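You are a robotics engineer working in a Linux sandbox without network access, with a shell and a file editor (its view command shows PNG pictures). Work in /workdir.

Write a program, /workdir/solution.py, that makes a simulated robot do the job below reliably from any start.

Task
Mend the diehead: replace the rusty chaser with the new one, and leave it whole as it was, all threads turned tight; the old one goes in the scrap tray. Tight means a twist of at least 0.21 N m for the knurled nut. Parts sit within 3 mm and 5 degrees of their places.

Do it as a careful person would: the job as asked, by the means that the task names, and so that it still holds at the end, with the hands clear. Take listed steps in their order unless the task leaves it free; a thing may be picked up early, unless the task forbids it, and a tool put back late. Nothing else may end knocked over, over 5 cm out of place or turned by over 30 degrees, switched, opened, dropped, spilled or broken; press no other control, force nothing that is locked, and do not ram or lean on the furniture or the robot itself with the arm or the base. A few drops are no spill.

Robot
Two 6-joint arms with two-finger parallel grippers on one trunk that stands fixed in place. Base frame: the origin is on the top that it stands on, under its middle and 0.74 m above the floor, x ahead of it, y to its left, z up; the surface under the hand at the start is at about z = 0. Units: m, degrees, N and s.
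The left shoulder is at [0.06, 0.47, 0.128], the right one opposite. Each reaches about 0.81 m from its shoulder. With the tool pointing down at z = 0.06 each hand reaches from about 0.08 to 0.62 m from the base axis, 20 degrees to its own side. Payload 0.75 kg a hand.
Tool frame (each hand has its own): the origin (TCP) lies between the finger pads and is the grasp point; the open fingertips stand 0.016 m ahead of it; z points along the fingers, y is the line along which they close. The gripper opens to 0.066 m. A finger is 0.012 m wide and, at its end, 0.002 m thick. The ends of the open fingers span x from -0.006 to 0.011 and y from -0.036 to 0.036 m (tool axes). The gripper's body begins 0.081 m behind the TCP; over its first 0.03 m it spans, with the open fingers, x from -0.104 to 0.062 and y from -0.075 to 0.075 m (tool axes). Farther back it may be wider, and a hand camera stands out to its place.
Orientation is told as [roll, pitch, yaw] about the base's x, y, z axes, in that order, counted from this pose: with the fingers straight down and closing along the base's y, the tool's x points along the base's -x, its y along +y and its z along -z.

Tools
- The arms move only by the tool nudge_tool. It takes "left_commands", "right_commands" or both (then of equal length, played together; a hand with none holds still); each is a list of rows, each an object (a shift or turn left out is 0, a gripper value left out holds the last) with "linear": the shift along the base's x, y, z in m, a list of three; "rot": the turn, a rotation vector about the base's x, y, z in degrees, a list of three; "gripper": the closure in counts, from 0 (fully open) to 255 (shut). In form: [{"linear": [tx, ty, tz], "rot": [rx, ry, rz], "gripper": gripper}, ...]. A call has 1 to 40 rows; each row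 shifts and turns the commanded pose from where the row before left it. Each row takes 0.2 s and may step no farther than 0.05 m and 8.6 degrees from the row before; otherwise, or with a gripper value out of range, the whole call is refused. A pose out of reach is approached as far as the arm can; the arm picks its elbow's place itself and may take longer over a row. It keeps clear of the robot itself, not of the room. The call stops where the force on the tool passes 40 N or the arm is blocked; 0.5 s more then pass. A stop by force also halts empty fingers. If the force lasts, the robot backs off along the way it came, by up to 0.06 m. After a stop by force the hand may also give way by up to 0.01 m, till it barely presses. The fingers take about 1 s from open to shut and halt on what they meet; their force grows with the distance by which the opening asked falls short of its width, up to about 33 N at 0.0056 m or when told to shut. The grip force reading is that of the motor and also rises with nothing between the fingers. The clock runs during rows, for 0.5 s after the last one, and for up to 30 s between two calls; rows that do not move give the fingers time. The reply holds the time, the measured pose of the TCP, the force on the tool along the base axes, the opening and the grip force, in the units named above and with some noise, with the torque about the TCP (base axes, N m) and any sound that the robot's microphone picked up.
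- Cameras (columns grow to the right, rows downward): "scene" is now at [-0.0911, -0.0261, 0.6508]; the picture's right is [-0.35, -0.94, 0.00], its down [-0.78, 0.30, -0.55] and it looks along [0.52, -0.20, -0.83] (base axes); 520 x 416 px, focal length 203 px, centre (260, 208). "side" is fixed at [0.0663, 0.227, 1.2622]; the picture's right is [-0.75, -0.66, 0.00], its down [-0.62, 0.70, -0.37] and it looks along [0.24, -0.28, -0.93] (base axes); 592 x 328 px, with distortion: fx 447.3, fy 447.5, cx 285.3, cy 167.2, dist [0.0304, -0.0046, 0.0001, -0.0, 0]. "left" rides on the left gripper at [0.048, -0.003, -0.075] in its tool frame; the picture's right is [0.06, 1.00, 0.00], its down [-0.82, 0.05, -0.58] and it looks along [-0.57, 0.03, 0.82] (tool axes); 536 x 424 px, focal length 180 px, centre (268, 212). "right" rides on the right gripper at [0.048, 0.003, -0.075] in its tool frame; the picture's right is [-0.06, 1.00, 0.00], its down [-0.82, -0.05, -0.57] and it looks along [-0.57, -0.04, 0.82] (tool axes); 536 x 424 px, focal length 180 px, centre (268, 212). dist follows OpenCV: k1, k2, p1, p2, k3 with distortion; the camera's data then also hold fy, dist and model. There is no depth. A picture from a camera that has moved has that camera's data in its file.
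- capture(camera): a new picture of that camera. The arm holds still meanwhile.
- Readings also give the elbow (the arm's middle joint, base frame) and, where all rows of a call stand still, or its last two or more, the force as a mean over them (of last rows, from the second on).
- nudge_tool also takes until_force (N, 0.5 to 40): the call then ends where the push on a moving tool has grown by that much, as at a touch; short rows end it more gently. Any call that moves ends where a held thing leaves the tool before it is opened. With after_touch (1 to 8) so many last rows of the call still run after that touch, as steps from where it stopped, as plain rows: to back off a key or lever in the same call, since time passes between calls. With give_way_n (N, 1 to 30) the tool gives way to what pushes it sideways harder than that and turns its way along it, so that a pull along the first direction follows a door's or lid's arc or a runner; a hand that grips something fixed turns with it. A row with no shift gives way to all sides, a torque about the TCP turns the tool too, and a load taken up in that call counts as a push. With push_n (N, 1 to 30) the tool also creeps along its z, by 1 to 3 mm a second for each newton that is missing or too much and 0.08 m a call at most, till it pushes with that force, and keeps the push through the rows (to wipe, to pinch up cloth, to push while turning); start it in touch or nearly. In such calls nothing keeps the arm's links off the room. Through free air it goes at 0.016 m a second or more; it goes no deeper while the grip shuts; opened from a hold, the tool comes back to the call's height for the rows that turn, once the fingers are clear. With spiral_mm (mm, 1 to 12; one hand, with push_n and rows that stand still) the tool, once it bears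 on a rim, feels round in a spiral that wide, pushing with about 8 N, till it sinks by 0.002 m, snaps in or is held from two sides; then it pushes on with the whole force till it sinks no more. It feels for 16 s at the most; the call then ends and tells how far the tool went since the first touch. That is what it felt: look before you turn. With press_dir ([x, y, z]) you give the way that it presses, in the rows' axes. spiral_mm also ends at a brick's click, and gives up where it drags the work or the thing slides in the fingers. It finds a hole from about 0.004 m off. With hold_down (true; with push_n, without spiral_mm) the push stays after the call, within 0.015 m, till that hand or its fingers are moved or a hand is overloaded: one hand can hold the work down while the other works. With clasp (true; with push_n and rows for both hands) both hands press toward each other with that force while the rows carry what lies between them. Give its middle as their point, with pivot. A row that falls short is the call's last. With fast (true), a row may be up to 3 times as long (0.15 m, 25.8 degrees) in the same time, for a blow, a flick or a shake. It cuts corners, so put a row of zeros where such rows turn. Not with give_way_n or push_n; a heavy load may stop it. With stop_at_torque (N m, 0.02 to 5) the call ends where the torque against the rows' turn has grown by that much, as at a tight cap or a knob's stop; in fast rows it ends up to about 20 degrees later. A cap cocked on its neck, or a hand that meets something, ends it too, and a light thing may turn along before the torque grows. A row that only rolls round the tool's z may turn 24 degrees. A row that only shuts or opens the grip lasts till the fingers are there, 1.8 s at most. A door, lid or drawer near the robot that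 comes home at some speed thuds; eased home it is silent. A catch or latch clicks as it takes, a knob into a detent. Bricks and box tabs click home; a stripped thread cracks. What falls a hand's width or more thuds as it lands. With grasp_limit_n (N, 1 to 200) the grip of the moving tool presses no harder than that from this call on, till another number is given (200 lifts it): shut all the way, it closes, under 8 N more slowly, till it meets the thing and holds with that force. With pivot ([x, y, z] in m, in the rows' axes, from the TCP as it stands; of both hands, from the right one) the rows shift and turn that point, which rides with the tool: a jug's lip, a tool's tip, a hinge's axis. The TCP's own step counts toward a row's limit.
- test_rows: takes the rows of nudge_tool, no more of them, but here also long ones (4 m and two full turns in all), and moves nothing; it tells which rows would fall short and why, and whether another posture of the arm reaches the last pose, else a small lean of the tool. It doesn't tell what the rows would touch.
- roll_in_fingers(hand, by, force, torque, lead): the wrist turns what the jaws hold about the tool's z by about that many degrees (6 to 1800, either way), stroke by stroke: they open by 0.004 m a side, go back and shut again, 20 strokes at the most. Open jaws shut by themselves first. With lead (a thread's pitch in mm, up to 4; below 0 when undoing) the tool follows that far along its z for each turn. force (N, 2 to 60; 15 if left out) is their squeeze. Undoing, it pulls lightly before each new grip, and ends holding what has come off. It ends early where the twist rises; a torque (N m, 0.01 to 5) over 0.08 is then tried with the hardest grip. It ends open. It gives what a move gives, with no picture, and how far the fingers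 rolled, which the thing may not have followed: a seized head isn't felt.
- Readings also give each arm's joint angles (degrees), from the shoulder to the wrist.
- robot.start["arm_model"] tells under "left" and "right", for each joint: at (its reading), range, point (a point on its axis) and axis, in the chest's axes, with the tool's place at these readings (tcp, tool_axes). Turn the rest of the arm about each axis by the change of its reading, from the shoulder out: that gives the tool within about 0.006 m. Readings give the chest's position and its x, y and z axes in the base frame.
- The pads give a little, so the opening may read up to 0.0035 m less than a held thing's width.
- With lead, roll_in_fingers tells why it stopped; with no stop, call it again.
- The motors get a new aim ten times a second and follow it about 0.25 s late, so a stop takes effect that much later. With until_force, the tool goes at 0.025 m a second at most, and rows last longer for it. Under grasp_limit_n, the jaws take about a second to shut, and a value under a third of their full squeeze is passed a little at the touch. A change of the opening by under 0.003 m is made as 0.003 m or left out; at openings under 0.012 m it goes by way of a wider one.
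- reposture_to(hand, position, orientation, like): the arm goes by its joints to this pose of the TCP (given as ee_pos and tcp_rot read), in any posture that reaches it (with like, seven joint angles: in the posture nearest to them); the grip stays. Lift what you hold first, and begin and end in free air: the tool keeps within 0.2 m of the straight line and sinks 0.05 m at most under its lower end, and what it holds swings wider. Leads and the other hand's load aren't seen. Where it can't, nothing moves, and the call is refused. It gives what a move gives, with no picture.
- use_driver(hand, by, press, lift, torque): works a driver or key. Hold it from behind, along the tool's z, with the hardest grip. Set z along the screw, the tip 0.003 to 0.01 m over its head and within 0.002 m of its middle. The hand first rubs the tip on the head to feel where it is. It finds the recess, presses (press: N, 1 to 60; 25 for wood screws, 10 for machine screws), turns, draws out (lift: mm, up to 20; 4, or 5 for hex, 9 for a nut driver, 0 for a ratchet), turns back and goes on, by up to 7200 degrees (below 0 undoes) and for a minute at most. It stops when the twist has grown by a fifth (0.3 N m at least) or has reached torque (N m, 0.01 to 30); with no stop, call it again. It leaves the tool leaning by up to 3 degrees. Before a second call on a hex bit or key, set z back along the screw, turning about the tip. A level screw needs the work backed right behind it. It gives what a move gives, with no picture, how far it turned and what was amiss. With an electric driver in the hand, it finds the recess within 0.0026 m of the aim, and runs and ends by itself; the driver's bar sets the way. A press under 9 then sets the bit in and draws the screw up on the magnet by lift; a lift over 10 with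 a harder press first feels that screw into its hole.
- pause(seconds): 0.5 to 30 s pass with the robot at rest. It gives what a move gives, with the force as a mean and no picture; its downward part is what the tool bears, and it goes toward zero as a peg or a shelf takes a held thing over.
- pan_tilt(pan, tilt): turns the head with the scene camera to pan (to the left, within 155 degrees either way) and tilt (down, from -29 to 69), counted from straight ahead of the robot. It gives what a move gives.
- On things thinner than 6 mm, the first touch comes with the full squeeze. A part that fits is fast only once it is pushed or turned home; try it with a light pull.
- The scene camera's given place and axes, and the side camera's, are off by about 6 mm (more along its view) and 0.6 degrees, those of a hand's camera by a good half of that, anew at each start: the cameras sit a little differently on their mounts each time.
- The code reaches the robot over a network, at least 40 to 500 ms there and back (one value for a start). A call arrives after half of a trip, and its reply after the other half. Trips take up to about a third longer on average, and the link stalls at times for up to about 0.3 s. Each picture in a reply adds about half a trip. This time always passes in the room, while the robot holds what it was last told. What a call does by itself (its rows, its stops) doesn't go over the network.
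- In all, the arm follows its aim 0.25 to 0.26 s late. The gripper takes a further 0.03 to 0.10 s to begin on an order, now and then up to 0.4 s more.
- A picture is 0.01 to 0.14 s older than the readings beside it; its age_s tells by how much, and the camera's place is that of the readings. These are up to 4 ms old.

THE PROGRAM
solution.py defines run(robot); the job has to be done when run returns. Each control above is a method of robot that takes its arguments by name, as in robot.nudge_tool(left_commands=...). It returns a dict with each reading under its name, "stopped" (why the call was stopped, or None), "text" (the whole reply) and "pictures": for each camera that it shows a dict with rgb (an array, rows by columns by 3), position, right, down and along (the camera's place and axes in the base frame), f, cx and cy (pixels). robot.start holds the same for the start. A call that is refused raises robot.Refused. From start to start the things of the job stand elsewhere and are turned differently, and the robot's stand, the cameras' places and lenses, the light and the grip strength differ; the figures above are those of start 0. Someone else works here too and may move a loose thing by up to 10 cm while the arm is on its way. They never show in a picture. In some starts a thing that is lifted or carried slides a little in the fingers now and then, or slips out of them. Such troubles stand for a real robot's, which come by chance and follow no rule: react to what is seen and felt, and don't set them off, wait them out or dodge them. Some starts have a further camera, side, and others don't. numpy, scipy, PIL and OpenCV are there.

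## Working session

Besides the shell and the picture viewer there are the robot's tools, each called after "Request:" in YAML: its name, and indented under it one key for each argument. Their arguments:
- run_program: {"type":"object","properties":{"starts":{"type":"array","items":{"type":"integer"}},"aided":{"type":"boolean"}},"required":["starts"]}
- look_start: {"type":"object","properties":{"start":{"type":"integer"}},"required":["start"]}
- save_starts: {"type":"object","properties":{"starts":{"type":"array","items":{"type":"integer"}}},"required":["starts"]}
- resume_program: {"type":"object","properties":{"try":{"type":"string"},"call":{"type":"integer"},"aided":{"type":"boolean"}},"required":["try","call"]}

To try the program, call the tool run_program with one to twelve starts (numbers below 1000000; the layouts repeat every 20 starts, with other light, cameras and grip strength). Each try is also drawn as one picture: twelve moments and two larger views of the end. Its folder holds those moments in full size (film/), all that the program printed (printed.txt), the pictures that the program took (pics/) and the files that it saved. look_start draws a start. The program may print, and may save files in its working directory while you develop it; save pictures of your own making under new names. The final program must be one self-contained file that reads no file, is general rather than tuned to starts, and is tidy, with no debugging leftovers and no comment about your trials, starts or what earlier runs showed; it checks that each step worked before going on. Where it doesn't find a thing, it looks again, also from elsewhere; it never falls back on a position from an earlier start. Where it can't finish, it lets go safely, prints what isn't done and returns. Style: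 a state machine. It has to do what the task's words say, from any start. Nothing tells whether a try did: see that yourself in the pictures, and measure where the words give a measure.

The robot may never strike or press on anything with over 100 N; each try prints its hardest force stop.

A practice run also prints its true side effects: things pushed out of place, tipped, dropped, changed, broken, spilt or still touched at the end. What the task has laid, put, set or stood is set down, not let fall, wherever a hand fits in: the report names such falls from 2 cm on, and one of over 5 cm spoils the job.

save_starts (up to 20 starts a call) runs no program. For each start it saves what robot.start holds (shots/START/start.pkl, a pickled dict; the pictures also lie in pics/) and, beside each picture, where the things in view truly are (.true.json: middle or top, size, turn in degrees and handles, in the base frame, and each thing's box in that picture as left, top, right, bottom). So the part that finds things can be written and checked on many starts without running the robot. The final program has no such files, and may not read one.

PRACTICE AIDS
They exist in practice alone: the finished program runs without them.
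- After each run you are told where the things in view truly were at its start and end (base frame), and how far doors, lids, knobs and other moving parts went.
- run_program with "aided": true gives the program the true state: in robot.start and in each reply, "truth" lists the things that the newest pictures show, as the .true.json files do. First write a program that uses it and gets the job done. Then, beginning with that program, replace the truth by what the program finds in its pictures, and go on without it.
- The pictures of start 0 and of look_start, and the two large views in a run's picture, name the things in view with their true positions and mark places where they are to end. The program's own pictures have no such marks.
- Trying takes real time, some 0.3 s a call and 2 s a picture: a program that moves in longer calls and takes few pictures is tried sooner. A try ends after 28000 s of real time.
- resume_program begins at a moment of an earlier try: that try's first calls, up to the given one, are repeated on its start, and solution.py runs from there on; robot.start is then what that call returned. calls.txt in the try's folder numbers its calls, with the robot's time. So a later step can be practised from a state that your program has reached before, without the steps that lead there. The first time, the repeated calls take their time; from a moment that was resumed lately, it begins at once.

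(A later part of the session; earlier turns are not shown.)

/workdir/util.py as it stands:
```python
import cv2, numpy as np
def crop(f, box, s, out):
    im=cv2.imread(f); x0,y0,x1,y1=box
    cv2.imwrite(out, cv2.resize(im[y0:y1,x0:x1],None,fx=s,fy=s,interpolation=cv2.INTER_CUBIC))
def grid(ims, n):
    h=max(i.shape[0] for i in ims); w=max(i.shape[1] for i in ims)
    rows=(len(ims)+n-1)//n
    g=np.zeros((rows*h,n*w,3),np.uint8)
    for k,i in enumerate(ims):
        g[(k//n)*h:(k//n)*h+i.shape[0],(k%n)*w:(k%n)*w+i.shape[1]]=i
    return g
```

View /workdir/v/a.png

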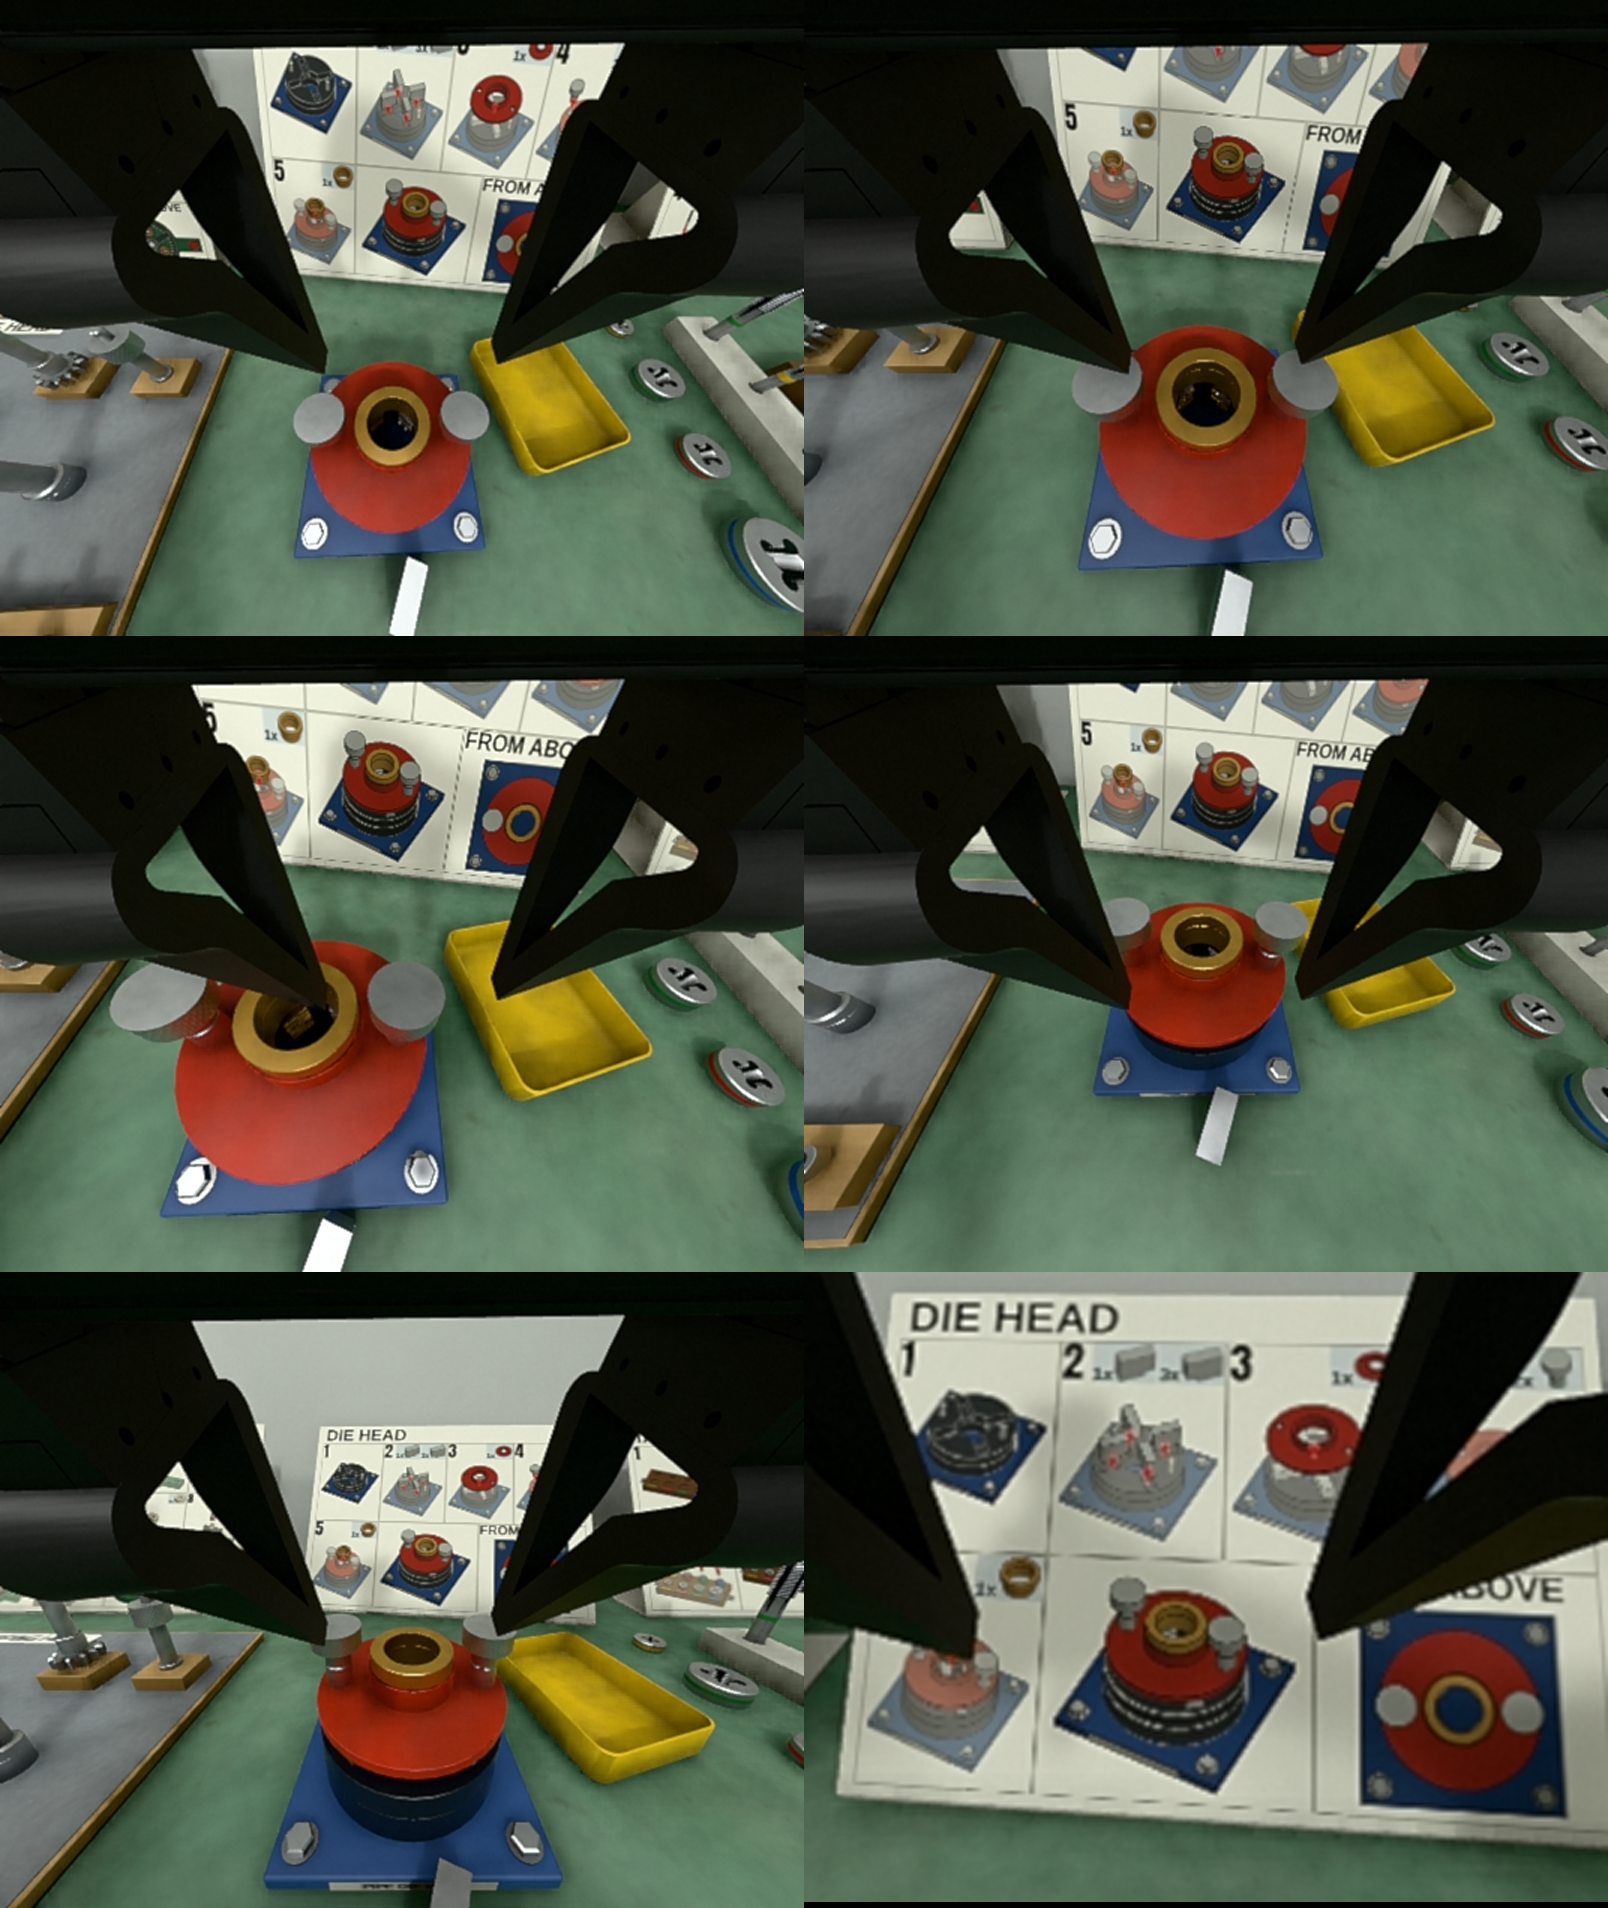

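```bash
cd /workdir; python3 -c "
import pickle,numpy as np
from scipy.spatial.transform import Rotation as Rot
np.set_printoptions(precision=4,suppress=True,linewidth=200)
R0=np.diag([-1.,1,-1])
for s in range(20):
    d=pickle.load(open(f'shots/{s}/start.pkl','rb'))
    o=[]
    for h in ['left','right']:
        p=d['pictures'][h]
        R=Rot.from_euler('xyz',d[h+'_tcp_rot'],degrees=True).as_matrix()@R0
        print(s,h,p['rgb'].shape,p['f'],p['cx'],p['cy'],p.get('dist'),R.T@(p['position']-d[h+'_ee_pos']),R.T@p['right'],R.T@p['along'])
    for c in ['scene','side']:
        p=d['pictures'].get(c)
        if p: print('   ',c,p['rgb'].shape,p['f'],p.get('dist'),p['position'])
"
python3 -c "
from util import *
cv2.imwrite('v/a.png',grid([cv2.imread(f'shots/{s}/pics/000_right.png')[::-1,::-1] for s in range(8,20)],3))
"
```

```text
0 left (424, 536, 3) 179.9 268.0 212.0 None [ 0.0473 -0.0037 -0.0753] [ 0.0594  0.9982 -0.0005] [-0.5734  0.0346  0.8185]
0 right (424, 536, 3) 179.9 268.0 212.0 None [ 0.0475  0.0034 -0.0749] [-0.0605  0.9981  0.0007] [-0.5726 -0.0353  0.819 ]
    scene (416, 520, 3) 202.9 None [-0.0911 -0.0261  0.6508]
    side (328, 592, 3) 447.3 [ 0.0304 -0.0046  0.0001 -0.      0.    ] [0.0663 0.227  1.2622]
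1 left (424, 536, 3) 179.9 268.0 212.0 None [ 0.0474 -0.0037 -0.0754] [ 0.0601  0.9982 -0.003 ] [-0.5746  0.0371  0.8175]
1 right (424, 536, 3) 179.9 268.0 212.0 None [ 0.0477  0.0034 -0.075 ] [-0.058   0.9984 -0.0025] [-0.5744 -0.0313  0.8179]
    scene (416, 520, 3) 228.0 None [-0.0784  0.0011  0.6608]
    side (328, 592, 3) 359.4 [ 0.0304 -0.0046  0.0001 -0.      0.    ] [ 0.0738 -0.2266  0.9404]
2 left (424, 536, 3) 179.9 268.0 212.0 None [ 0.0482 -0.0038 -0.0749] [0.06   0.9982 0.0008] [-0.5732  0.0337  0.8187]
2 right (424, 536, 3) 179.9 268.0 212.0 None [ 0.0473  0.0036 -0.075 ] [-0.0605  0.9982  0.0011] [-0.5728 -0.0356  0.8189]
    scene (416, 520, 3) 251.9 None [-0.082   0.0077  0.6565]
    side (328, 592, 3) 447.3 [ 0.0304 -0.0046  0.0001 -0.      0.    ] [-0.1292  0.0487  1.2914]
3 left (424, 536, 3) 179.9 268.0 212.0 None [ 0.0476 -0.004  -0.0753] [ 0.0619  0.9981 -0.0004] [-0.5736  0.0359  0.8184]
3 right (424, 536, 3) 179.9 268.0 212.0 None [ 0.0475  0.0033 -0.075 ] [-0.0581  0.9983 -0.0005] [-0.5737 -0.0329  0.8184]
    scene (416, 520, 3) 266.4 None [-0.0896  0.0075  0.6477]
    side (328, 592, 3) 339.8 [ 0.0304 -0.0046  0.0001 -0.      0.    ] [0.0586 0.0602 0.9986]
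4 left (424, 536, 3) 179.9 268.0 212.0 None [ 0.0477 -0.0036 -0.0754] [0.0608 0.9981 0.0017] [-0.5754  0.0337  0.8172]
4 right (424, 536, 3) 179.9 268.0 212.0 None [ 0.0474  0.0034 -0.075 ] [-0.0586  0.9983  0.0012] [-0.5755 -0.0347  0.8171]
    scene (416, 520, 3) 219.4 None [-0.0883 -0.0009  0.6485]
    side (328, 592, 3) 447.3 [ 0.0304 -0.0046  0.0001 -0.      0.    ] [-0.0811 -0.208   1.299 ]
5 left (424, 536, 3) 179.9 268.0 212.0 None [ 0.0478 -0.0036 -0.0754] [ 0.0608  0.9982 -0.0009] [-0.5749  0.0357  0.8175]
5 right (424, 536, 3) 179.9 268.0 212.0 None [ 0.0478  0.0032 -0.0748] [-0.0592  0.9983  0.    ] [-0.5759 -0.0342  0.8167]
    scene (416, 520, 3) 204.7 None [-0.0977 -0.0029  0.64  ]
    side (328, 592, 3) 418.8 [ 0.0304 -0.0046  0.0001 -0.      0.    ] [ 0.05   -0.1875  0.949 ]
6 left (424, 536, 3) 179.9 268.0 212.0 None [ 0.0476 -0.0037 -0.0753] [ 0.0604  0.9981 -0.0014] [-0.5739  0.0358  0.8181]
6 right (424, 536, 3) 179.9 268.0 212.0 None [ 0.0477  0.0034 -0.075 ] [-0.0597  0.9982 -0.0004] [-0.5734 -0.0339  0.8186]
    scene (416, 520, 3) 260.9 None [-0.0967 -0.0103  0.6416]
    side (328, 592, 3) 352.9 [ 0.0304 -0.0046  0.0001 -0.      0.    ] [ 0.0766 -0.219   0.937 ]
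7 left (424, 536, 3) 179.9 268.0 212.0 None [ 0.0476 -0.0039 -0.0756] [ 0.0599  0.9982 -0.0002] [-0.5728  0.0346  0.8189]
7 right (424, 536, 3) 179.9 268.0 212.0 None [ 0.0475  0.0034 -0.075 ] [-0.0598  0.9982 -0.0002] [-0.5725 -0.0341  0.8192]
    scene (416, 520, 3) 237.8 None [-0.0843 -0.0261  0.6586]
    side (328, 592, 3) 348.7 [ 0.0304 -0.0046  0.0001 -0.      0.    ] [ 0.0381 -0.1858  0.9563]
8 left (424, 536, 3) 179.9 268.0 212.0 None [ 0.0474 -0.0038 -0.0752] [0.0567 0.9984 0.0004] [-0.5746  0.0323  0.8179]
8 right (424, 536, 3) 179.9 268.0 212.0 None [ 0.0476  0.0035 -0.075 ] [-0.0618  0.9982 -0.001 ] [-0.5748 -0.0348  0.8176]
    scene (416, 520, 3) 266.9 None [-0.0991 -0.0158  0.6405]
    side (328, 592, 3) 412.7 [ 0.0304 -0.0046  0.0001 -0.      0.    ] [ 0.0915 -0.0007  0.9389]
9 left (424, 536, 3) 179.9 268.0 212.0 None [ 0.0478 -0.0038 -0.0752] [0.0589 0.9983 0.0001] [-0.574   0.0337  0.8182]
9 right (424, 536, 3) 179.9 268.0 212.0 None [ 0.0476  0.0033 -0.0748] [-0.0609  0.9982  0.0004] [-0.5743 -0.0354  0.8179]
    scene (416, 520, 3) 262.5 None [-0.0976  0.0105  0.6408]
    side (328, 592, 3) 447.3 [ 0.0304 -0.0046  0.0001 -0.      0.    ] [-0.0396 -0.2681  1.2125]
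10 left (424, 536, 3) 179.9 268.0 212.0 None [ 0.0476 -0.0039 -0.0754] [ 0.0591  0.9983 -0.0025] [-0.5748  0.0361  0.8174]
10 right (424, 536, 3) 179.9 268.0 212.0 None [ 0.0479  0.0032 -0.0749] [-0.0598  0.9983 -0.0022] [-0.5748 -0.0327  0.8177]
    scene (416, 520, 3) 193.9 None [-0.0813 -0.0142  0.6586]
    side (328, 592, 3) 447.3 [ 0.0304 -0.0046  0.0001 -0.      0.    ] [-0.0439 -0.2592  1.2422]
11 left (424, 536, 3) 179.9 268.0 212.0 None [ 0.0472 -0.0037 -0.0756] [ 0.0607  0.9981 -0.0003] [-0.5727  0.035   0.819 ]
11 right (424, 536, 3) 179.9 268.0 212.0 None [ 0.0474  0.0035 -0.0752] [-0.0582  0.9984 -0.0004] [-0.5734 -0.0331  0.8187]
    scene (416, 520, 3) 204.6 None [-0.1035 -0.0223  0.6388]
    side (328, 592, 3) 374.6 [ 0.0304 -0.0046  0.0001 -0.      0.    ] [ 0.0164 -0.0016  0.9709]
12 left (424, 536, 3) 179.9 268.0 212.0 None [ 0.0475 -0.0039 -0.0756] [ 0.0594  0.9983 -0.0002] [-0.5737  0.0343  0.8183]
12 right (424, 536, 3) 179.9 268.0 212.0 None [ 0.0472  0.0033 -0.0749] [-0.0615  0.9981  0.0001] [-0.574  -0.0354  0.8181]
    scene (416, 520, 3) 204.8 None [-0.0983 -0.0075  0.6399]
    side (328, 592, 3) 447.3 [ 0.0304 -0.0046  0.0001 -0.      0.    ] [-0.0202  0.1403  1.2976]
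13 left (424, 536, 3) 179.9 268.0 212.0 None [ 0.0474 -0.0036 -0.0755] [0.0595 0.9983 0.001 ] [-0.5733  0.0333  0.8186]
13 right (424, 536, 3) 179.9 268.0 212.0 None [ 0.0477  0.0037 -0.075 ] [-0.0595  0.9982  0.0005] [-0.5743 -0.0347  0.8179]
    scene (416, 520, 3) 222.8 None [-0.0896  0.0105  0.6481]
    side (328, 592, 3) 447.3 [ 0.0304 -0.0046  0.0001 -0.      0.    ] [ 0.4824 -0.0242  1.2849]
14 left (424, 536, 3) 179.9 268.0 212.0 None [ 0.0477 -0.004  -0.0754] [0.0614 0.9982 0.    ] [-0.575   0.0354  0.8174]
14 right (424, 536, 3) 179.9 268.0 212.0 None [ 0.0477  0.0033 -0.0751] [-0.0585  0.9983 -0.0001] [-0.5743 -0.0335  0.8181]
    scene (416, 520, 3) 225.7 None [-0.0973 -0.0184  0.6425]
    side (328, 592, 3) 362.1 [ 0.0304 -0.0046  0.0001 -0.      0.    ] [0.1406 0.1469 0.9172]
15 left (424, 536, 3) 179.9 268.0 212.0 None [ 0.0476 -0.0036 -0.0754] [ 0.0604  0.9981 -0.0005] [-0.5743  0.0352  0.8179]
15 right (424, 536, 3) 179.9 268.0 212.0 None [ 0.0475  0.0036 -0.0749] [-0.0587  0.9983 -0.0003] [-0.5743 -0.0335  0.8179]
    scene (416, 520, 3) 241.5 None [-0.0825 -0.0081  0.6559]
    side (328, 592, 3) 407.8 [ 0.0304 -0.0046  0.0001 -0.      0.    ] [ 0.0534 -0.1907  0.9579]
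16 left (424, 536, 3) 179.9 268.0 212.0 None [ 0.0474 -0.0039 -0.0752] [0.0595 0.9983 0.0012] [-0.5744  0.0333  0.8179]
16 right (424, 536, 3) 179.9 268.0 212.0 None [ 0.0476  0.0035 -0.0751] [-0.0595  0.9983  0.0009] [-0.5739 -0.035   0.8181]
    scene (416, 520, 3) 238.4 None [-0.0988 -0.033   0.6464]
    side (328, 592, 3) 421.9 [ 0.0304 -0.0046  0.0001 -0.      0.    ] [ 0.0571 -0.3214  0.9462]
17 left (424, 536, 3) 179.9 268.0 212.0 None [ 0.0477 -0.0038 -0.0755] [ 0.0578  0.9983 -0.0015] [-0.5745  0.0345  0.8178]
17 right (424, 536, 3) 179.9 268.0 212.0 None [ 0.0474  0.0034 -0.0753] [-0.0606  0.9981 -0.0011] [-0.5752 -0.0341  0.8172]
    scene (416, 520, 3) 258.3 None [-0.0841 -0.0136  0.6549]
    side (328, 592, 3) 447.3 [ 0.0304 -0.0046  0.0001 -0.      0.    ] [ 0.086  -0.0858  0.9234]
18 left (424, 536, 3) 179.9 268.0 212.0 None [ 0.0475 -0.004  -0.0756] [0.0604 0.9982 0.0008] [-0.5746  0.0341  0.8177]
18 right (424, 536, 3) 179.9 268.0 212.0 None [ 0.0473  0.0032 -0.0752] [-0.0591  0.9982  0.0011] [-0.574  -0.0349  0.8182]
    scene (416, 520, 3) 209.5 None [-0.0985 -0.0061  0.6397]
    side (328, 592, 3) 424.1 [ 0.0304 -0.0046  0.0001 -0.      0.    ] [0.09   0.1277 1.0056]
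19 left (424, 536, 3) 179.9 268.0 212.0 None [ 0.0474 -0.004  -0.0754] [ 0.059   0.9982 -0.0006] [-0.5741  0.0343  0.8181]
19 right (424, 536, 3) 179.9 268.0 212.0 None [ 0.0473  0.0033 -0.0748] [-0.0605  0.9981 -0.0003] [-0.5734 -0.0345  0.8185]
    scene (416, 520, 3) 204.4 None [-0.0868  0.0011  0.6502]
    side (328, 592, 3) 447.3 [ 0.0304 -0.0046  0.0001 -0.      0.    ] [ 0.0539 -0.1999  1.0732]
```

View /workdir/v/a.png

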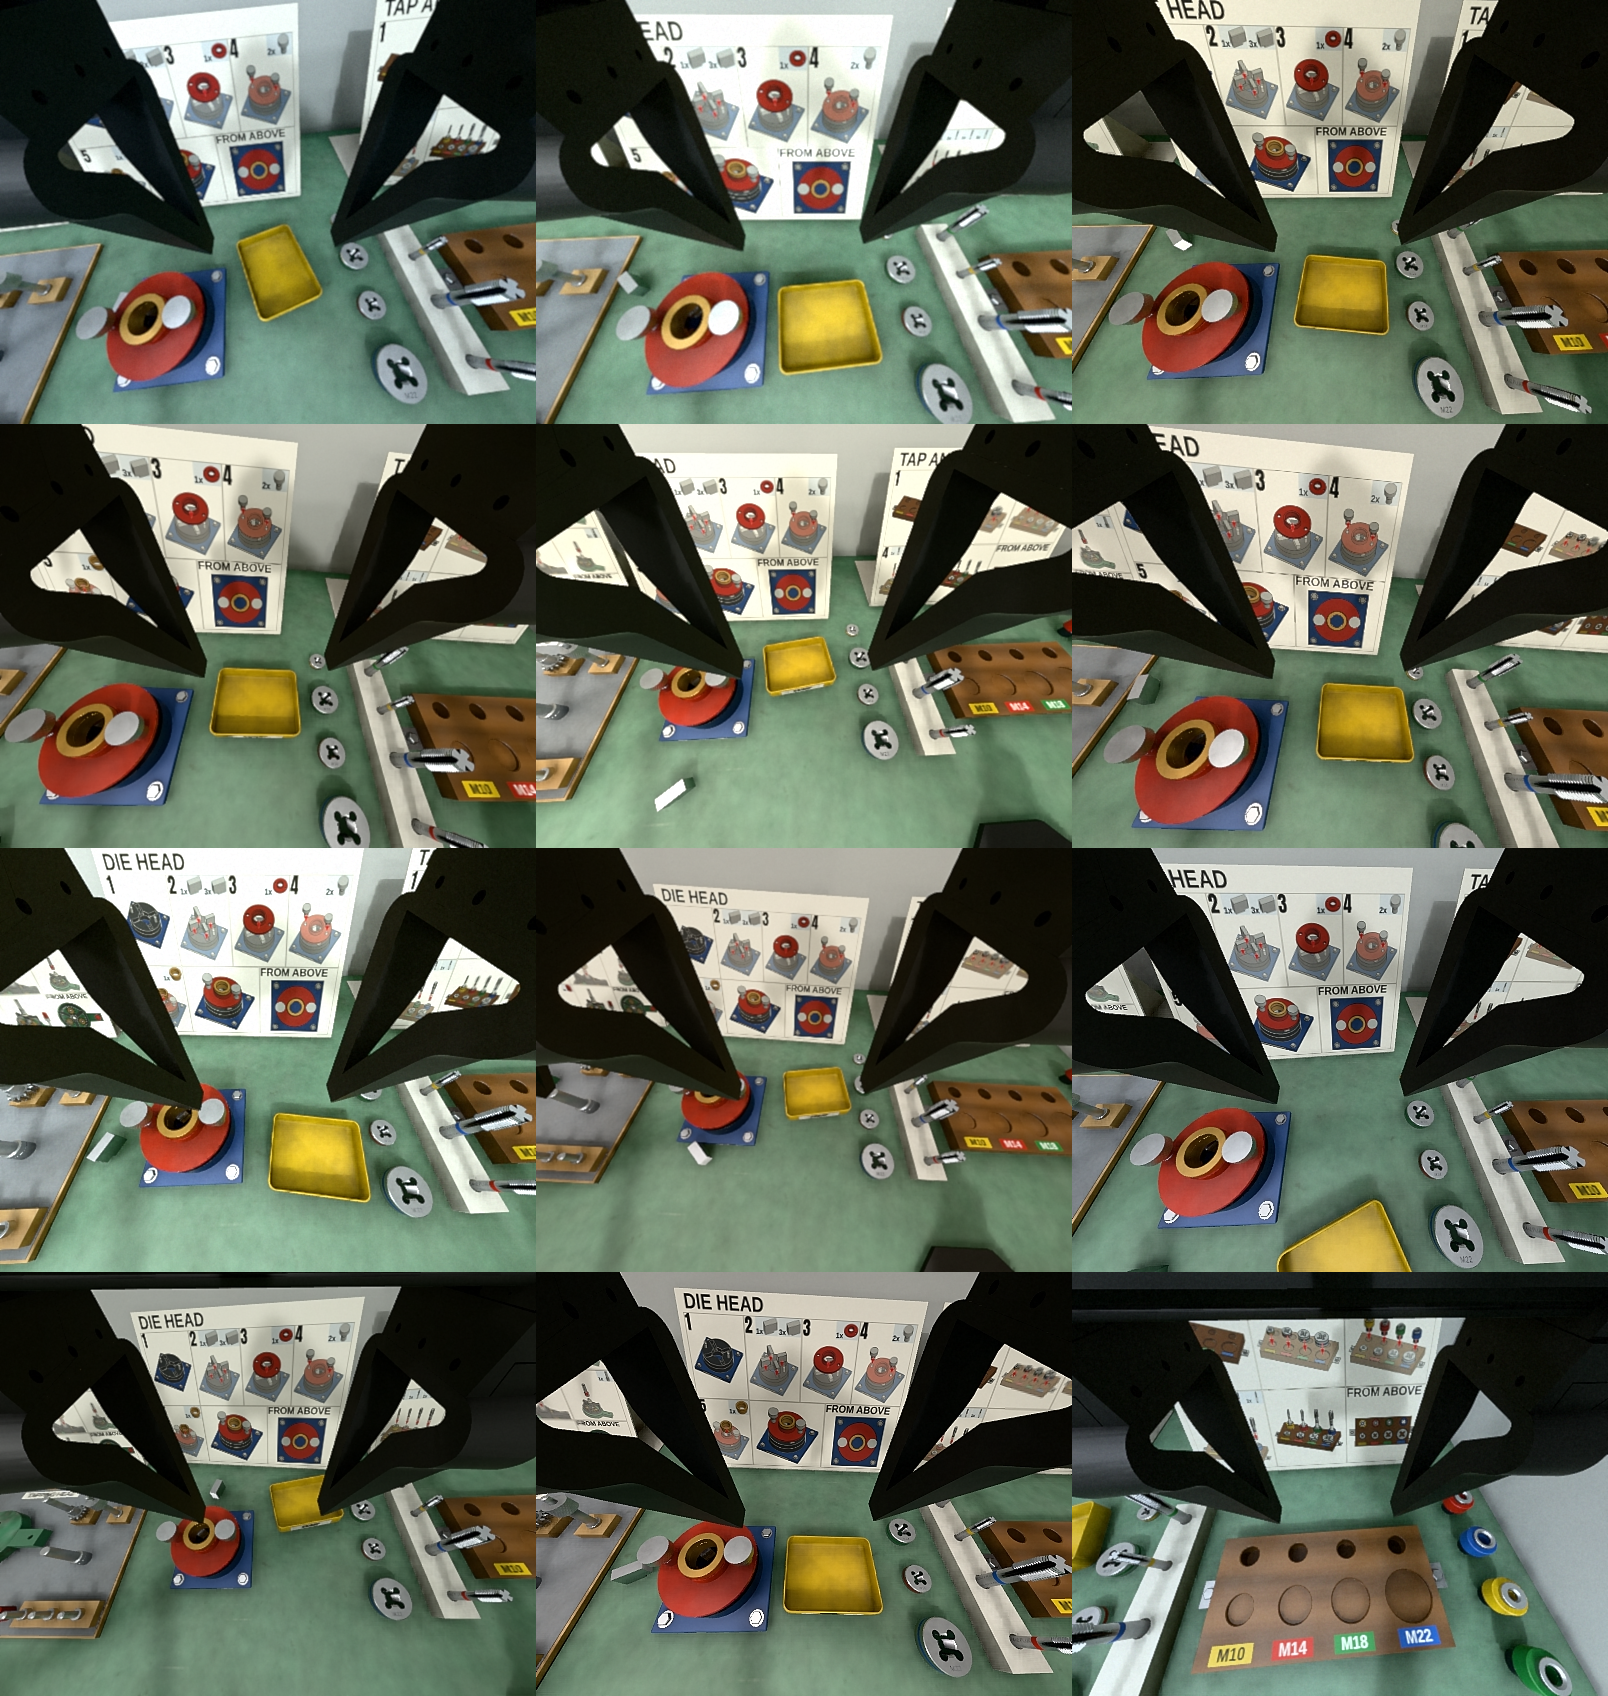

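```bash
cd /workdir; mkdir -p src; cat > src/base0.py <<'E'
import numpy as np, pickle, os, time
from scipy.spatial.transform import Rotation as Rot
np.set_printoptions(precision=4,suppress=True,linewidth=200)
R0=np.diag([-1.,1,-1])
def T(R,p):
    M=np.eye(4);M[:3,:3]=R;M[:3,3]=p;return M
def pose(r,h):
    return T(Rot.from_euler('xyz',r[h+'_tcp_rot'],degrees=True).as_matrix()@R0,np.array(r[h+'_ee_pos']))
def P(p,rpy=(0,0,0)):
    return T(Rot.from_euler('xyz',rpy,degrees=True).as_matrix()@R0,np.array(p,float))
J6=[0,1,3,4,5,6]
class Kin:
    def __init__(s,start,h):
        m=start['arm_model'][h]; c=np.array(start['chest position'])
        s.at=np.radians(np.array(m['at'])[J6]); s.pt=np.array(m['point'])[J6]+c
        s.ax=np.array(m['axis'])[J6]; s.ax/=np.linalg.norm(s.ax,axis=1)[:,None]
        s.rng=np.radians(np.array(m['range'])[J6])
        s.T0=T(Rot.from_matrix(np.array(m['tool_axes']).T).as_matrix(),np.array(m['tcp'])+c)
    def fk(s,q,jac=False):
        M=np.eye(4);A=[];Pt=[]
        for j in range(6):
            A.append(M[:3,:3]@s.ax[j]);Pt.append(M[:3,:3]@s.pt[j]+M[:3,3])
            R=Rot.from_rotvec(s.ax[j]*(q[j]-s.at[j])).as_matrix()
            M=M@T(R,s.pt[j]-R@s.pt[j])
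        M=M@s.T0
        if not jac: return M
        A=np.array(A);Pt=np.array(Pt)
        return M,np.vstack([np.cross(A,M[:3,3]-Pt).T,A.T])
    def ik(s,G,q):
        q=np.array(q,float)
        for _ in range(50):
            M,J=s.fk(q,True)
            e=np.r_[G[:3,3]-M[:3,3],Rot.from_matrix(G[:3,:3]@M[:3,:3].T).as_rotvec()]
            if np.abs(e).max()<1e-6: break
            d=np.linalg.solve(J.T@J+1e-6*np.eye(6),J.T@e)
            q+=d*min(1,0.3/np.abs(d).max())
        return q
def joints(r,h): return np.radians(np.array(r[h+'_joint angles'])[J6])
class X:
    def __init__(s,robot):
        s.robot=robot;s.r=robot.start;s.log=[('start',robot.start)]
        s.cmd={h:pose(s.r,h) for h in('left','right')}
    def show(s,h):
        r=s.r
        print('  t',r['t'],h,r[h+'_ee_pos'],r[h+'_tcp_rot'],'F',r[h+'_contact_force'],'M',r[h+'_moment'],'w',r[h+'_width'],r[h+'_gripper_force'],'stop',r['stopped'])
        std=('t:','left','right','chest','head pan')
        for l in r['text'].split('\n'):
            if not l.startswith(std): print('   >>',l)
    def rows(s,h,rows,**kw):
        s.r=s.robot.nudge_tool(**{h+'_commands':rows},**kw)
        for x in rows:
            s.cmd[h][:3,3]+=x.get('linear',[0,0,0])
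            s.cmd[h][:3,:3]=Rot.from_rotvec(x.get('rot',[0,0,0]),degrees=True).as_matrix()@s.cmd[h][:3,:3]
        s.log.append(('move',h,s.cmd[h].copy(),s.r,rows,kw)); s.show(h)
        return s.r
    def go(s,h,G,g=None,step=0.025,still=0,**kw):
        C=s.cmd[h]
        rv=Rot.from_matrix(G[:3,:3]@C[:3,:3].T).as_rotvec(degrees=True); d=G[:3,3]-C[:3,3]
        n=int(max(np.linalg.norm(d)/step,np.linalg.norm(rv)/8))+1
        rows=[dict(linear=list(d/n),rot=list(rv/n)) for _ in range(n)]+[dict(linear=[0,0,0]) for _ in range(still)]
        if g is not None:
            for x in rows: x['gripper']=g
        return s.rows(h,rows,**kw)
    def by(s,h,d,rv=(0,0,0),n=1,still=0,**kw):
        return s.rows(h,[dict(linear=list(np.array(d)/n),rot=list(np.array(rv)/n)) for _ in range(n)]+[dict(linear=[0,0,0]) for _ in range(still)],**kw)
    def grip(s,h,g,**kw):
        return s.rows(h,[dict(gripper=g)],**kw)
    def call(s,name,h,**kw):
        s.r=getattr(s.robot,name)(**kw); s.log.append((name,h,kw,s.r)); print(name,kw); s.show(h); return s.r
    def cap(s,h):
        r=s.robot.capture(camera=h); s.log.append(('cap',h,r,s.r)); return r
    def truth(s,r,names=('nut','cover','guide','chaser')):
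        for t in r.get('truth',[]):
            if any(n in t['name'] for n in names): print('    T',t['name'],t.get('centre'),t.get('yaw'),t.get('tilt'))
    def save(s): pickle.dump(s.log,open('log.pkl','wb'))
E
cat > src/e1.py <<'E'
def run(robot):
    x=X(robot); rng=np.random.default_rng(0)
    c=[t['centre'] for t in robot.start['truth'] if t['name']=='die head cover'][0]
    for h,o,sg in (('right','left',-1),('left','right',1)):
        x.go(o,P([0.25,-sg*0.28,0.25]))
        B=[c[0],c[1]+sg*0.045,0.14]
        x.go(h,P([B[0],B[1],0.2])); x.cap(h)
        x.go(h,P(B)); x.cap(h)
        for g in (50,100,150,200,255,0):
            x.grip(h,g); x.cap(h)
        for yaw in (30,60,90,45,0,-30,-60,-90,-45,0):
            x.go(h,P(B,(0,0,yaw))); x.cap(h)
        for ax in range(3):
            for k in [1]*5+[-1]*9+[1]*4:
                d=np.zeros(3); d[ax]=k*0.0015
                x.by(h,d)
                if rng.random()<0.3: x.cap(h)
        for i in range(14):
            x.go(h,P(np.array(B)+rng.uniform([-0.1,-0.02+min(0,sg*0.08),0],[0.03,0.02+max(0,sg*0.08),0.06]),rng.uniform([-10,-10,-90],[10,10,90]))); x.cap(h)
        x.go(h,P([B[0],B[1],0.22]))
    x.save()
E
cat src/base0.py src/e1.py > solution.py
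```

```text
(no output)
```

Request:
run_program:
  starts: [0,5]
  aided: true

```text
start 0: the program ran to its end; ended at 253 s after 267 calls; force stops 0; side effects: none; picture: runs/003_start0/film.png
truly, at the start (base frame, m): chaser middle [0.381, -0.091, 0.045], turned -45.0 degrees; chaser middle [0.381, -0.043, 0.045], turned 45.0 degrees; new chaser middle [0.265, -0.078, 0.015], turned -21.0 degrees; die head cover middle [0.357, -0.067, 0.07], turned -90.0 degrees; pipe guide middle [0.357, -0.067, 0.077], turned -90.0 degrees; knurled nut middle [0.357, -0.022, 0.086], turned -90.0 degrees; knurled nut middle [0.357, -0.112, 0.086], turned -90.0 degrees; scrap tray top [0.405, -0.219, 0.004], turned 15.0 degrees; stop rod middle [0.424, 0.15, 0.059], turned -90.0 degrees; taper shank middle [0.337, 0.19, 0.047], turned -90.0 degrees; planet pin middle [0.25, 0.135, 0.036], turned -90.0 degrees; planet pin middle [0.25, 0.182, 0.036], turned -90.0 degrees; sun gear spindle middle [0.424, 0.23, 0.058], turned -90.0 degrees; scrap tray middle [0.405, -0.219, 0.015], turned 15.0 degrees; planet pin middle [0.25, 0.229, 0.036], turned -90.0 degrees; blue banded die middle [0.27, -0.36, 0.011], turned -90.0 degrees
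truly, at the end (base frame, m): new chaser middle [0.265, -0.078, 0.015], turned -21.0 degrees; die head cover middle [0.357, -0.067, 0.07], turned -90.0 degrees; pipe guide middle [0.357, -0.067, 0.077], turned -90.0 degrees; knurled nut middle [0.357, -0.022, 0.086], turned -90.0 degrees; knurled nut middle [0.357, -0.112, 0.086], turned -90.0 degrees; scrap tray top [0.405, -0.219, 0.004], turned 15.0 degrees; stop rod middle [0.424, 0.15, 0.059], turned -90.0 degrees; planet pin middle [0.25, 0.135, 0.036], turned -90.0 degrees; taper shank middle [0.337, 0.19, 0.047], turned -90.0 degrees; red ringed tap middle [0.272, -0.444, 0.054], turned -90.0 degrees; blue banded die middle [0.27, -0.36, 0.011], turned -90.0 degrees; blue ringed tap middle [0.337, -0.444, 0.064], turned -90.0 degrees; planet pin middle [0.25, 0.182, 0.036], turned -90.0 degrees; red banded die middle [0.344, -0.36, 0.007], turned -90.0 degrees; sun gear spindle middle [0.424, 0.23, 0.058], turned -90.0 degrees; scrap tray middle [0.405, -0.219, 0.015], turned 15.0 degrees
 -4.9, 0.3] M [0.05, 0.04, 0.0] w 0.0655 0.1 stop None
  t 207.0 left [0.3437, 0.0136, 0.1277] [1.0, 0.6, -0.1] F [5.2, -6.3, 1.7] M [0.06, 0.1, -0.02] w 0.0655 0.0 stop None
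  t 207.9 left [0.3437, 0.0135, 0.1278] [1.0, 0.6, -0.1] F [0.5, -2.3, -0.6] M [-0.1, -0.05, -0.02] w 0.0655 0.0 stop None
  t 208.8 left [0.3435, 0.0145, 0.1282] [1.2, 0.8, -0.1] F [-0.2, 0.4, -1.8] M [-0.13, -0.04, -0.02] w 0.0655 0.2 stop None
  t 209.7 left [0.3432, 0.0148, 0.1293] [1.3, 0.8, -0.1] F [0.5, 0.2, -2.1] M [-0.12, -0.07, -0.03] w 0.0655 0.1 stop None
  t 210.9 left [0.3434, 0.0145, 0.1311] [1.2, 0.8, -0.1] F [0.1, 0.3, -2.0] M [-0.09, -0.04, -0.01] w 0.0655 0.0 stop None
  t 213.0 left [0.3155, 0.0067, 0.1974] [1.8, -9.6, 42.2] F [-0.4, 1.8, 0.4] M [-0.07, -0.07, -0.01] w 0.0655 0.1 stop None
  t 216.7 left [0.3738, 0.0675, 0.1582] [-8.6, 4.1, -60.8] F [-4.2, 4.6, -1.9] M [-0.06, -0.1, 0.04] w 0.0655 0.0 stop None
  t 220.3 left [0.3239, 0.067, 0.1903] [-8.3, -0.8, 37.5] F [2.8, -4.8, 1.6] M [0.06, 0.09, 0.0] w 0.0655 0.0 stop None
  t 222.8 left [0.271, 0.0432, 0.1489] [3.6, -7.1, -24.7] F [0.1, -0.4, 1.7] M [0.07, 0.04, 0.01] w 0.0655 0.2 stop None
  t 225.4 left [0.3605, 0.0519, 0.1959] [2.3, 9.8, -73.1] F [-1.5, 1.6, 0.7] M [-0.11, -0.03, 0.01] w 0.0655 0.1 stop None
  t 227.4 left [0.2552, 0.0018, 0.1806] [1.0, 3.2, -67.0] F [2.6, -7.4, 2.8] M [0.07, 0.01, 0.03] w 0.0655 0.0 stop None
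  t 231.3 left [0.3339, 0.0336, 0.1767] [-0.6, 0.0, 45.6] F [-1.6, 3.4, -2.5] M [-0.08, -0.03, -0.03] w 0.0655 0.1 stop None
  t 233.3 left [0.261, 0.0656, 0.1455] [5.4, -0.8, 81.5] F [3.3, -5.2, 1.2] M [0.06, 0.02, 0.0] w 0.0655 0.1 stop None
  t 236.0 left [0.2729, 0.1085, 0.1838] [-1.6, 7.1, 12.8] F [2.4, -4.0, -0.5] M [-0.05, -0.08, 0.02] w 0.0655 0.0 stop None
  t 238.4 left [0.3305, 0.1078, 0.1462] [5.1, -0.2, -37.3] F [-0.9, 1.4, 0.2] M [0.05, 0.08, 0.02] w 0.0655 0.0 stop None
  t 240.5 left [0.3743, 0.0903, 0.1693] [-4.6, 8.7, -80.3] F [-4.0, 4.6, -1.5] M [-0.08, -0.06, 0.01] w 0.0655 0.0 stop None
  t 242.3 left [0.3415, 0.0907, 0.1798] [-6.0, 8.2, -56.0] F [3.8, -5.6, 1.4] M [0.07, 0.06, 0.0] w 0.0655 0.0 stop None
  t 244.4 left [0.2953, 0.0475, 0.1707] [-9.9, -1.4, -96.0] F [1.8, -3.2, 1.9] M [0.07, 0.05, 0.02] w 0.0655 0.0 stop None
  t 250.0 left [0.3442, 0.0987, 0.1429] [2.9, 6.1, 80.1] F [3.5, -4.3, 0.8] M [0.05, 0.1, -0.01] w 0.0655 0.1 stop None
  t 253.1 left [0.3491, 0.0208, 0.2162] [-1.6, 1.4, -2.2] F [0.0, -1.5, 0.7] M [0.1, 0.07, 0.01] w 0.0655 0.0 stop None

start 5: the program ran to its end; ended at 322 s after 267 calls; force stops 0; side effects: none; picture: runs/003_start5/film.png
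truly, at the start (base frame, m): chaser middle [0.331, 0.009, 0.045], turned -45.0 degrees; chaser middle [0.331, 0.057, 0.045], turned 45.0 degrees; new chaser middle [0.202, 0.105, 0.015], turned -168.0 degrees; die head cover middle [0.307, 0.033, 0.07], turned -90.0 degrees; pipe guide middle [0.307, 0.033, 0.077], turned -90.0 degrees; knurled nut middle [0.307, 0.078, 0.086], turned -90.0 degrees; knurled nut middle [0.307, -0.012, 0.086], turned -90.0 degrees; rusty chaser middle [0.283, 0.057, 0.045], turned 135.0 degrees; scrap tray top [0.318, -0.148, 0.004], turned -92.0 degrees; stop rod middle [0.374, 0.25, 0.059], turned -90.0 degrees; taper shank middle [0.287, 0.29, 0.047], turned -90.0 degrees; scrap tray middle [0.318, -0.148, 0.015], turned -92.0 degrees; planet pin middle [0.2, 0.235, 0.036], turned -90.0 degrees; planet pin middle [0.2, 0.282, 0.036], turned -90.0 degrees; sun gear spindle middle [0.374, 0.33, 0.058], turned -90.0 degrees; planet pin middle [0.2, 0.329, 0.036], turned -90.0 degrees
truly, at the end (base frame, m): chaser middle [0.331, 0.057, 0.045], turned 45.0 degrees; new chaser middle [0.202, 0.105, 0.015], turned -168.0 degrees; chaser middle [0.283, 0.009, 0.045], turned -135.0 degrees; die head cover middle [0.307, 0.033, 0.07], turned -90.0 degrees; pipe guide middle [0.307, 0.033, 0.077], turned -90.0 degrees; knurled nut middle [0.307, 0.078, 0.086], turned -90.0 degrees; knurled nut middle [0.307, -0.012, 0.086], turned -90.0 degrees; scrap tray top [0.318, -0.148, 0.004], turned -92.0 degrees; blue ringed tap middle [0.287, -0.344, 0.064], turned -90.0 degrees; red ringed tap middle [0.222, -0.344, 0.054], turned -90.0 degrees; stop rod middle [0.374, 0.25, 0.059], turned -90.0 degrees; yellow ringed tap middle [0.352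, -0.344, 0.049], turned -90.0 degrees; blue banded die middle [0.22, -0.26, 0.011], turned -90.0 degrees; red banded die middle [0.295, -0.26, 0.007], turned -90.0 degrees; draining block middle [0.32, -0.344, 0.014], turned -90.0 degrees; planet pin middle [0.2, 0.235, 0.036], turned -90.0 degrees
 [2.1, -2.4, 0.7] M [0.08, 0.09, 0.0] w 0.0659 0.2 stop None
  t 265.9 left [0.3054, 0.0788, 0.1292] [0.5, 0.2, -0.3] F [2.1, -2.3, 0.8] M [0.08, 0.04, 0.0] w 0.0659 0.0 stop None
  t 267.0 left [0.3055, 0.0786, 0.1292] [0.4, 0.1, -0.3] F [1.1, -0.9, 0.3] M [-0.07, -0.07, 0.01] w 0.0659 0.0 stop None
  t 268.1 left [0.3049, 0.0795, 0.1294] [0.7, 0.3, -0.3] F [-0.3, 0.3, -0.8] M [-0.08, -0.02, 0.0] w 0.0659 0.0 stop None
  t 269.3 left [0.3046, 0.08, 0.1295] [0.9, 0.4, -0.3] F [0.2, 0.4, -2.1] M [-0.07, -0.05, 0.01] w 0.0659 0.1 stop None
  t 271.1 left [0.3046, 0.0802, 0.1296] [0.9, 0.4, -0.3] F [0.3, 0.8, -1.5] M [-0.09, -0.06, 0.01] w 0.0659 0.0 stop None
  t 273.3 left [0.2738, 0.071, 0.1981] [1.7, -10.6, 48.7] F [-1.4, 4.4, -1.8] M [-0.11, 0.0, -0.03] w 0.0659 0.1 stop None
  t 277.6 left [0.3312, 0.1314, 0.16] [-6.9, 3.8, -54.5] F [-3.5, 3.8, -0.6] M [-0.05, -0.07, 0.01] w 0.0659 0.0 stop None
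  t 281.8 left [0.2825, 0.1295, 0.1935] [-7.9, -0.6, 43.7] F [3.9, -3.0, 1.1] M [-0.07, 0.01, -0.01] w 0.0659 0.0 stop None
  t 285.1 left [0.2296, 0.1044, 0.1494] [3.8, -8.4, -18.8] F [-0.4, 0.2, 1.3] M [0.0, 0.01, 0.03] w 0.0659 0.1 stop None
  t 288.0 left [0.317, 0.1157, 0.1967] [3.9, 8.5, -67.2] F [-1.9, 5.3, -1.1] M [-0.06, 0.03, 0.01] w 0.0659 0.1 stop None
  t 290.4 left [0.2153, 0.0658, 0.1863] [2.2, 1.3, -60.9] F [2.3, -5.2, 1.5] M [0.1, 0.0, -0.01] w 0.0659 0.1 stop None
  t 294.9 left [0.2911, 0.0982, 0.1818] [-0.1, -1.0, 51.5] F [0.3, -0.4, 0.6] M [0.11, 0.06, 0.02] w 0.0659 0.0 stop None
  t 297.5 left [0.2199, 0.1296, 0.1489] [5.9, -2.2, 87.6] F [1.5, -4.0, 1.0] M [0.07, -0.01, -0.03] w 0.0659 0.1 stop None
  t 301.0 left [0.2312, 0.173, 0.188] [-0.1, 5.9, 18.7] F [1.9, -2.4, 0.8] M [-0.06, -0.07, 0.04] w 0.0659 0.0 stop None
  t 303.9 left [0.2867, 0.1694, 0.1477] [6.1, -1.9, -31.3] F [-1.2, 1.7, 0.4] M [0.07, 0.11, 0.03] w 0.0659 0.1 stop None
  t 306.5 left [0.3331, 0.1534, 0.1703] [-2.7, 7.9, -74.4] F [-2.5, 2.8, -1.8] M [-0.05, -0.1, 0.01] w 0.0659 0.1 stop None
  t 308.8 left [0.3004, 0.1542, 0.1851] [-4.1, 7.1, -49.5] F [4.2, -3.5, 1.5] M [0.1, 0.02, -0.03] w 0.0659 0.0 stop None
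  t 311.5 left [0.2542, 0.1095, 0.1767] [-8.8, -1.9, -89.7] F [0.5, -0.9, 0.1] M [0.12, 0.01, -0.05] w 0.0659 0.0 stop None
  t 317.5 left [0.3034, 0.1608, 0.1479] [4.2, 5.1, 86.1] F [2.1, -2.5, -0.5] M [-0.04, -0.02, 0.03] w 0.0659 0.0 stop None
  t 321.4 left [0.3057, 0.0809, 0.2207] [0.0, 0.4, 0.3] F [-1.8, 3.8, -1.4] M [-0.02, 0.0, 0.01] w 0.0659 0.0 stop None
```

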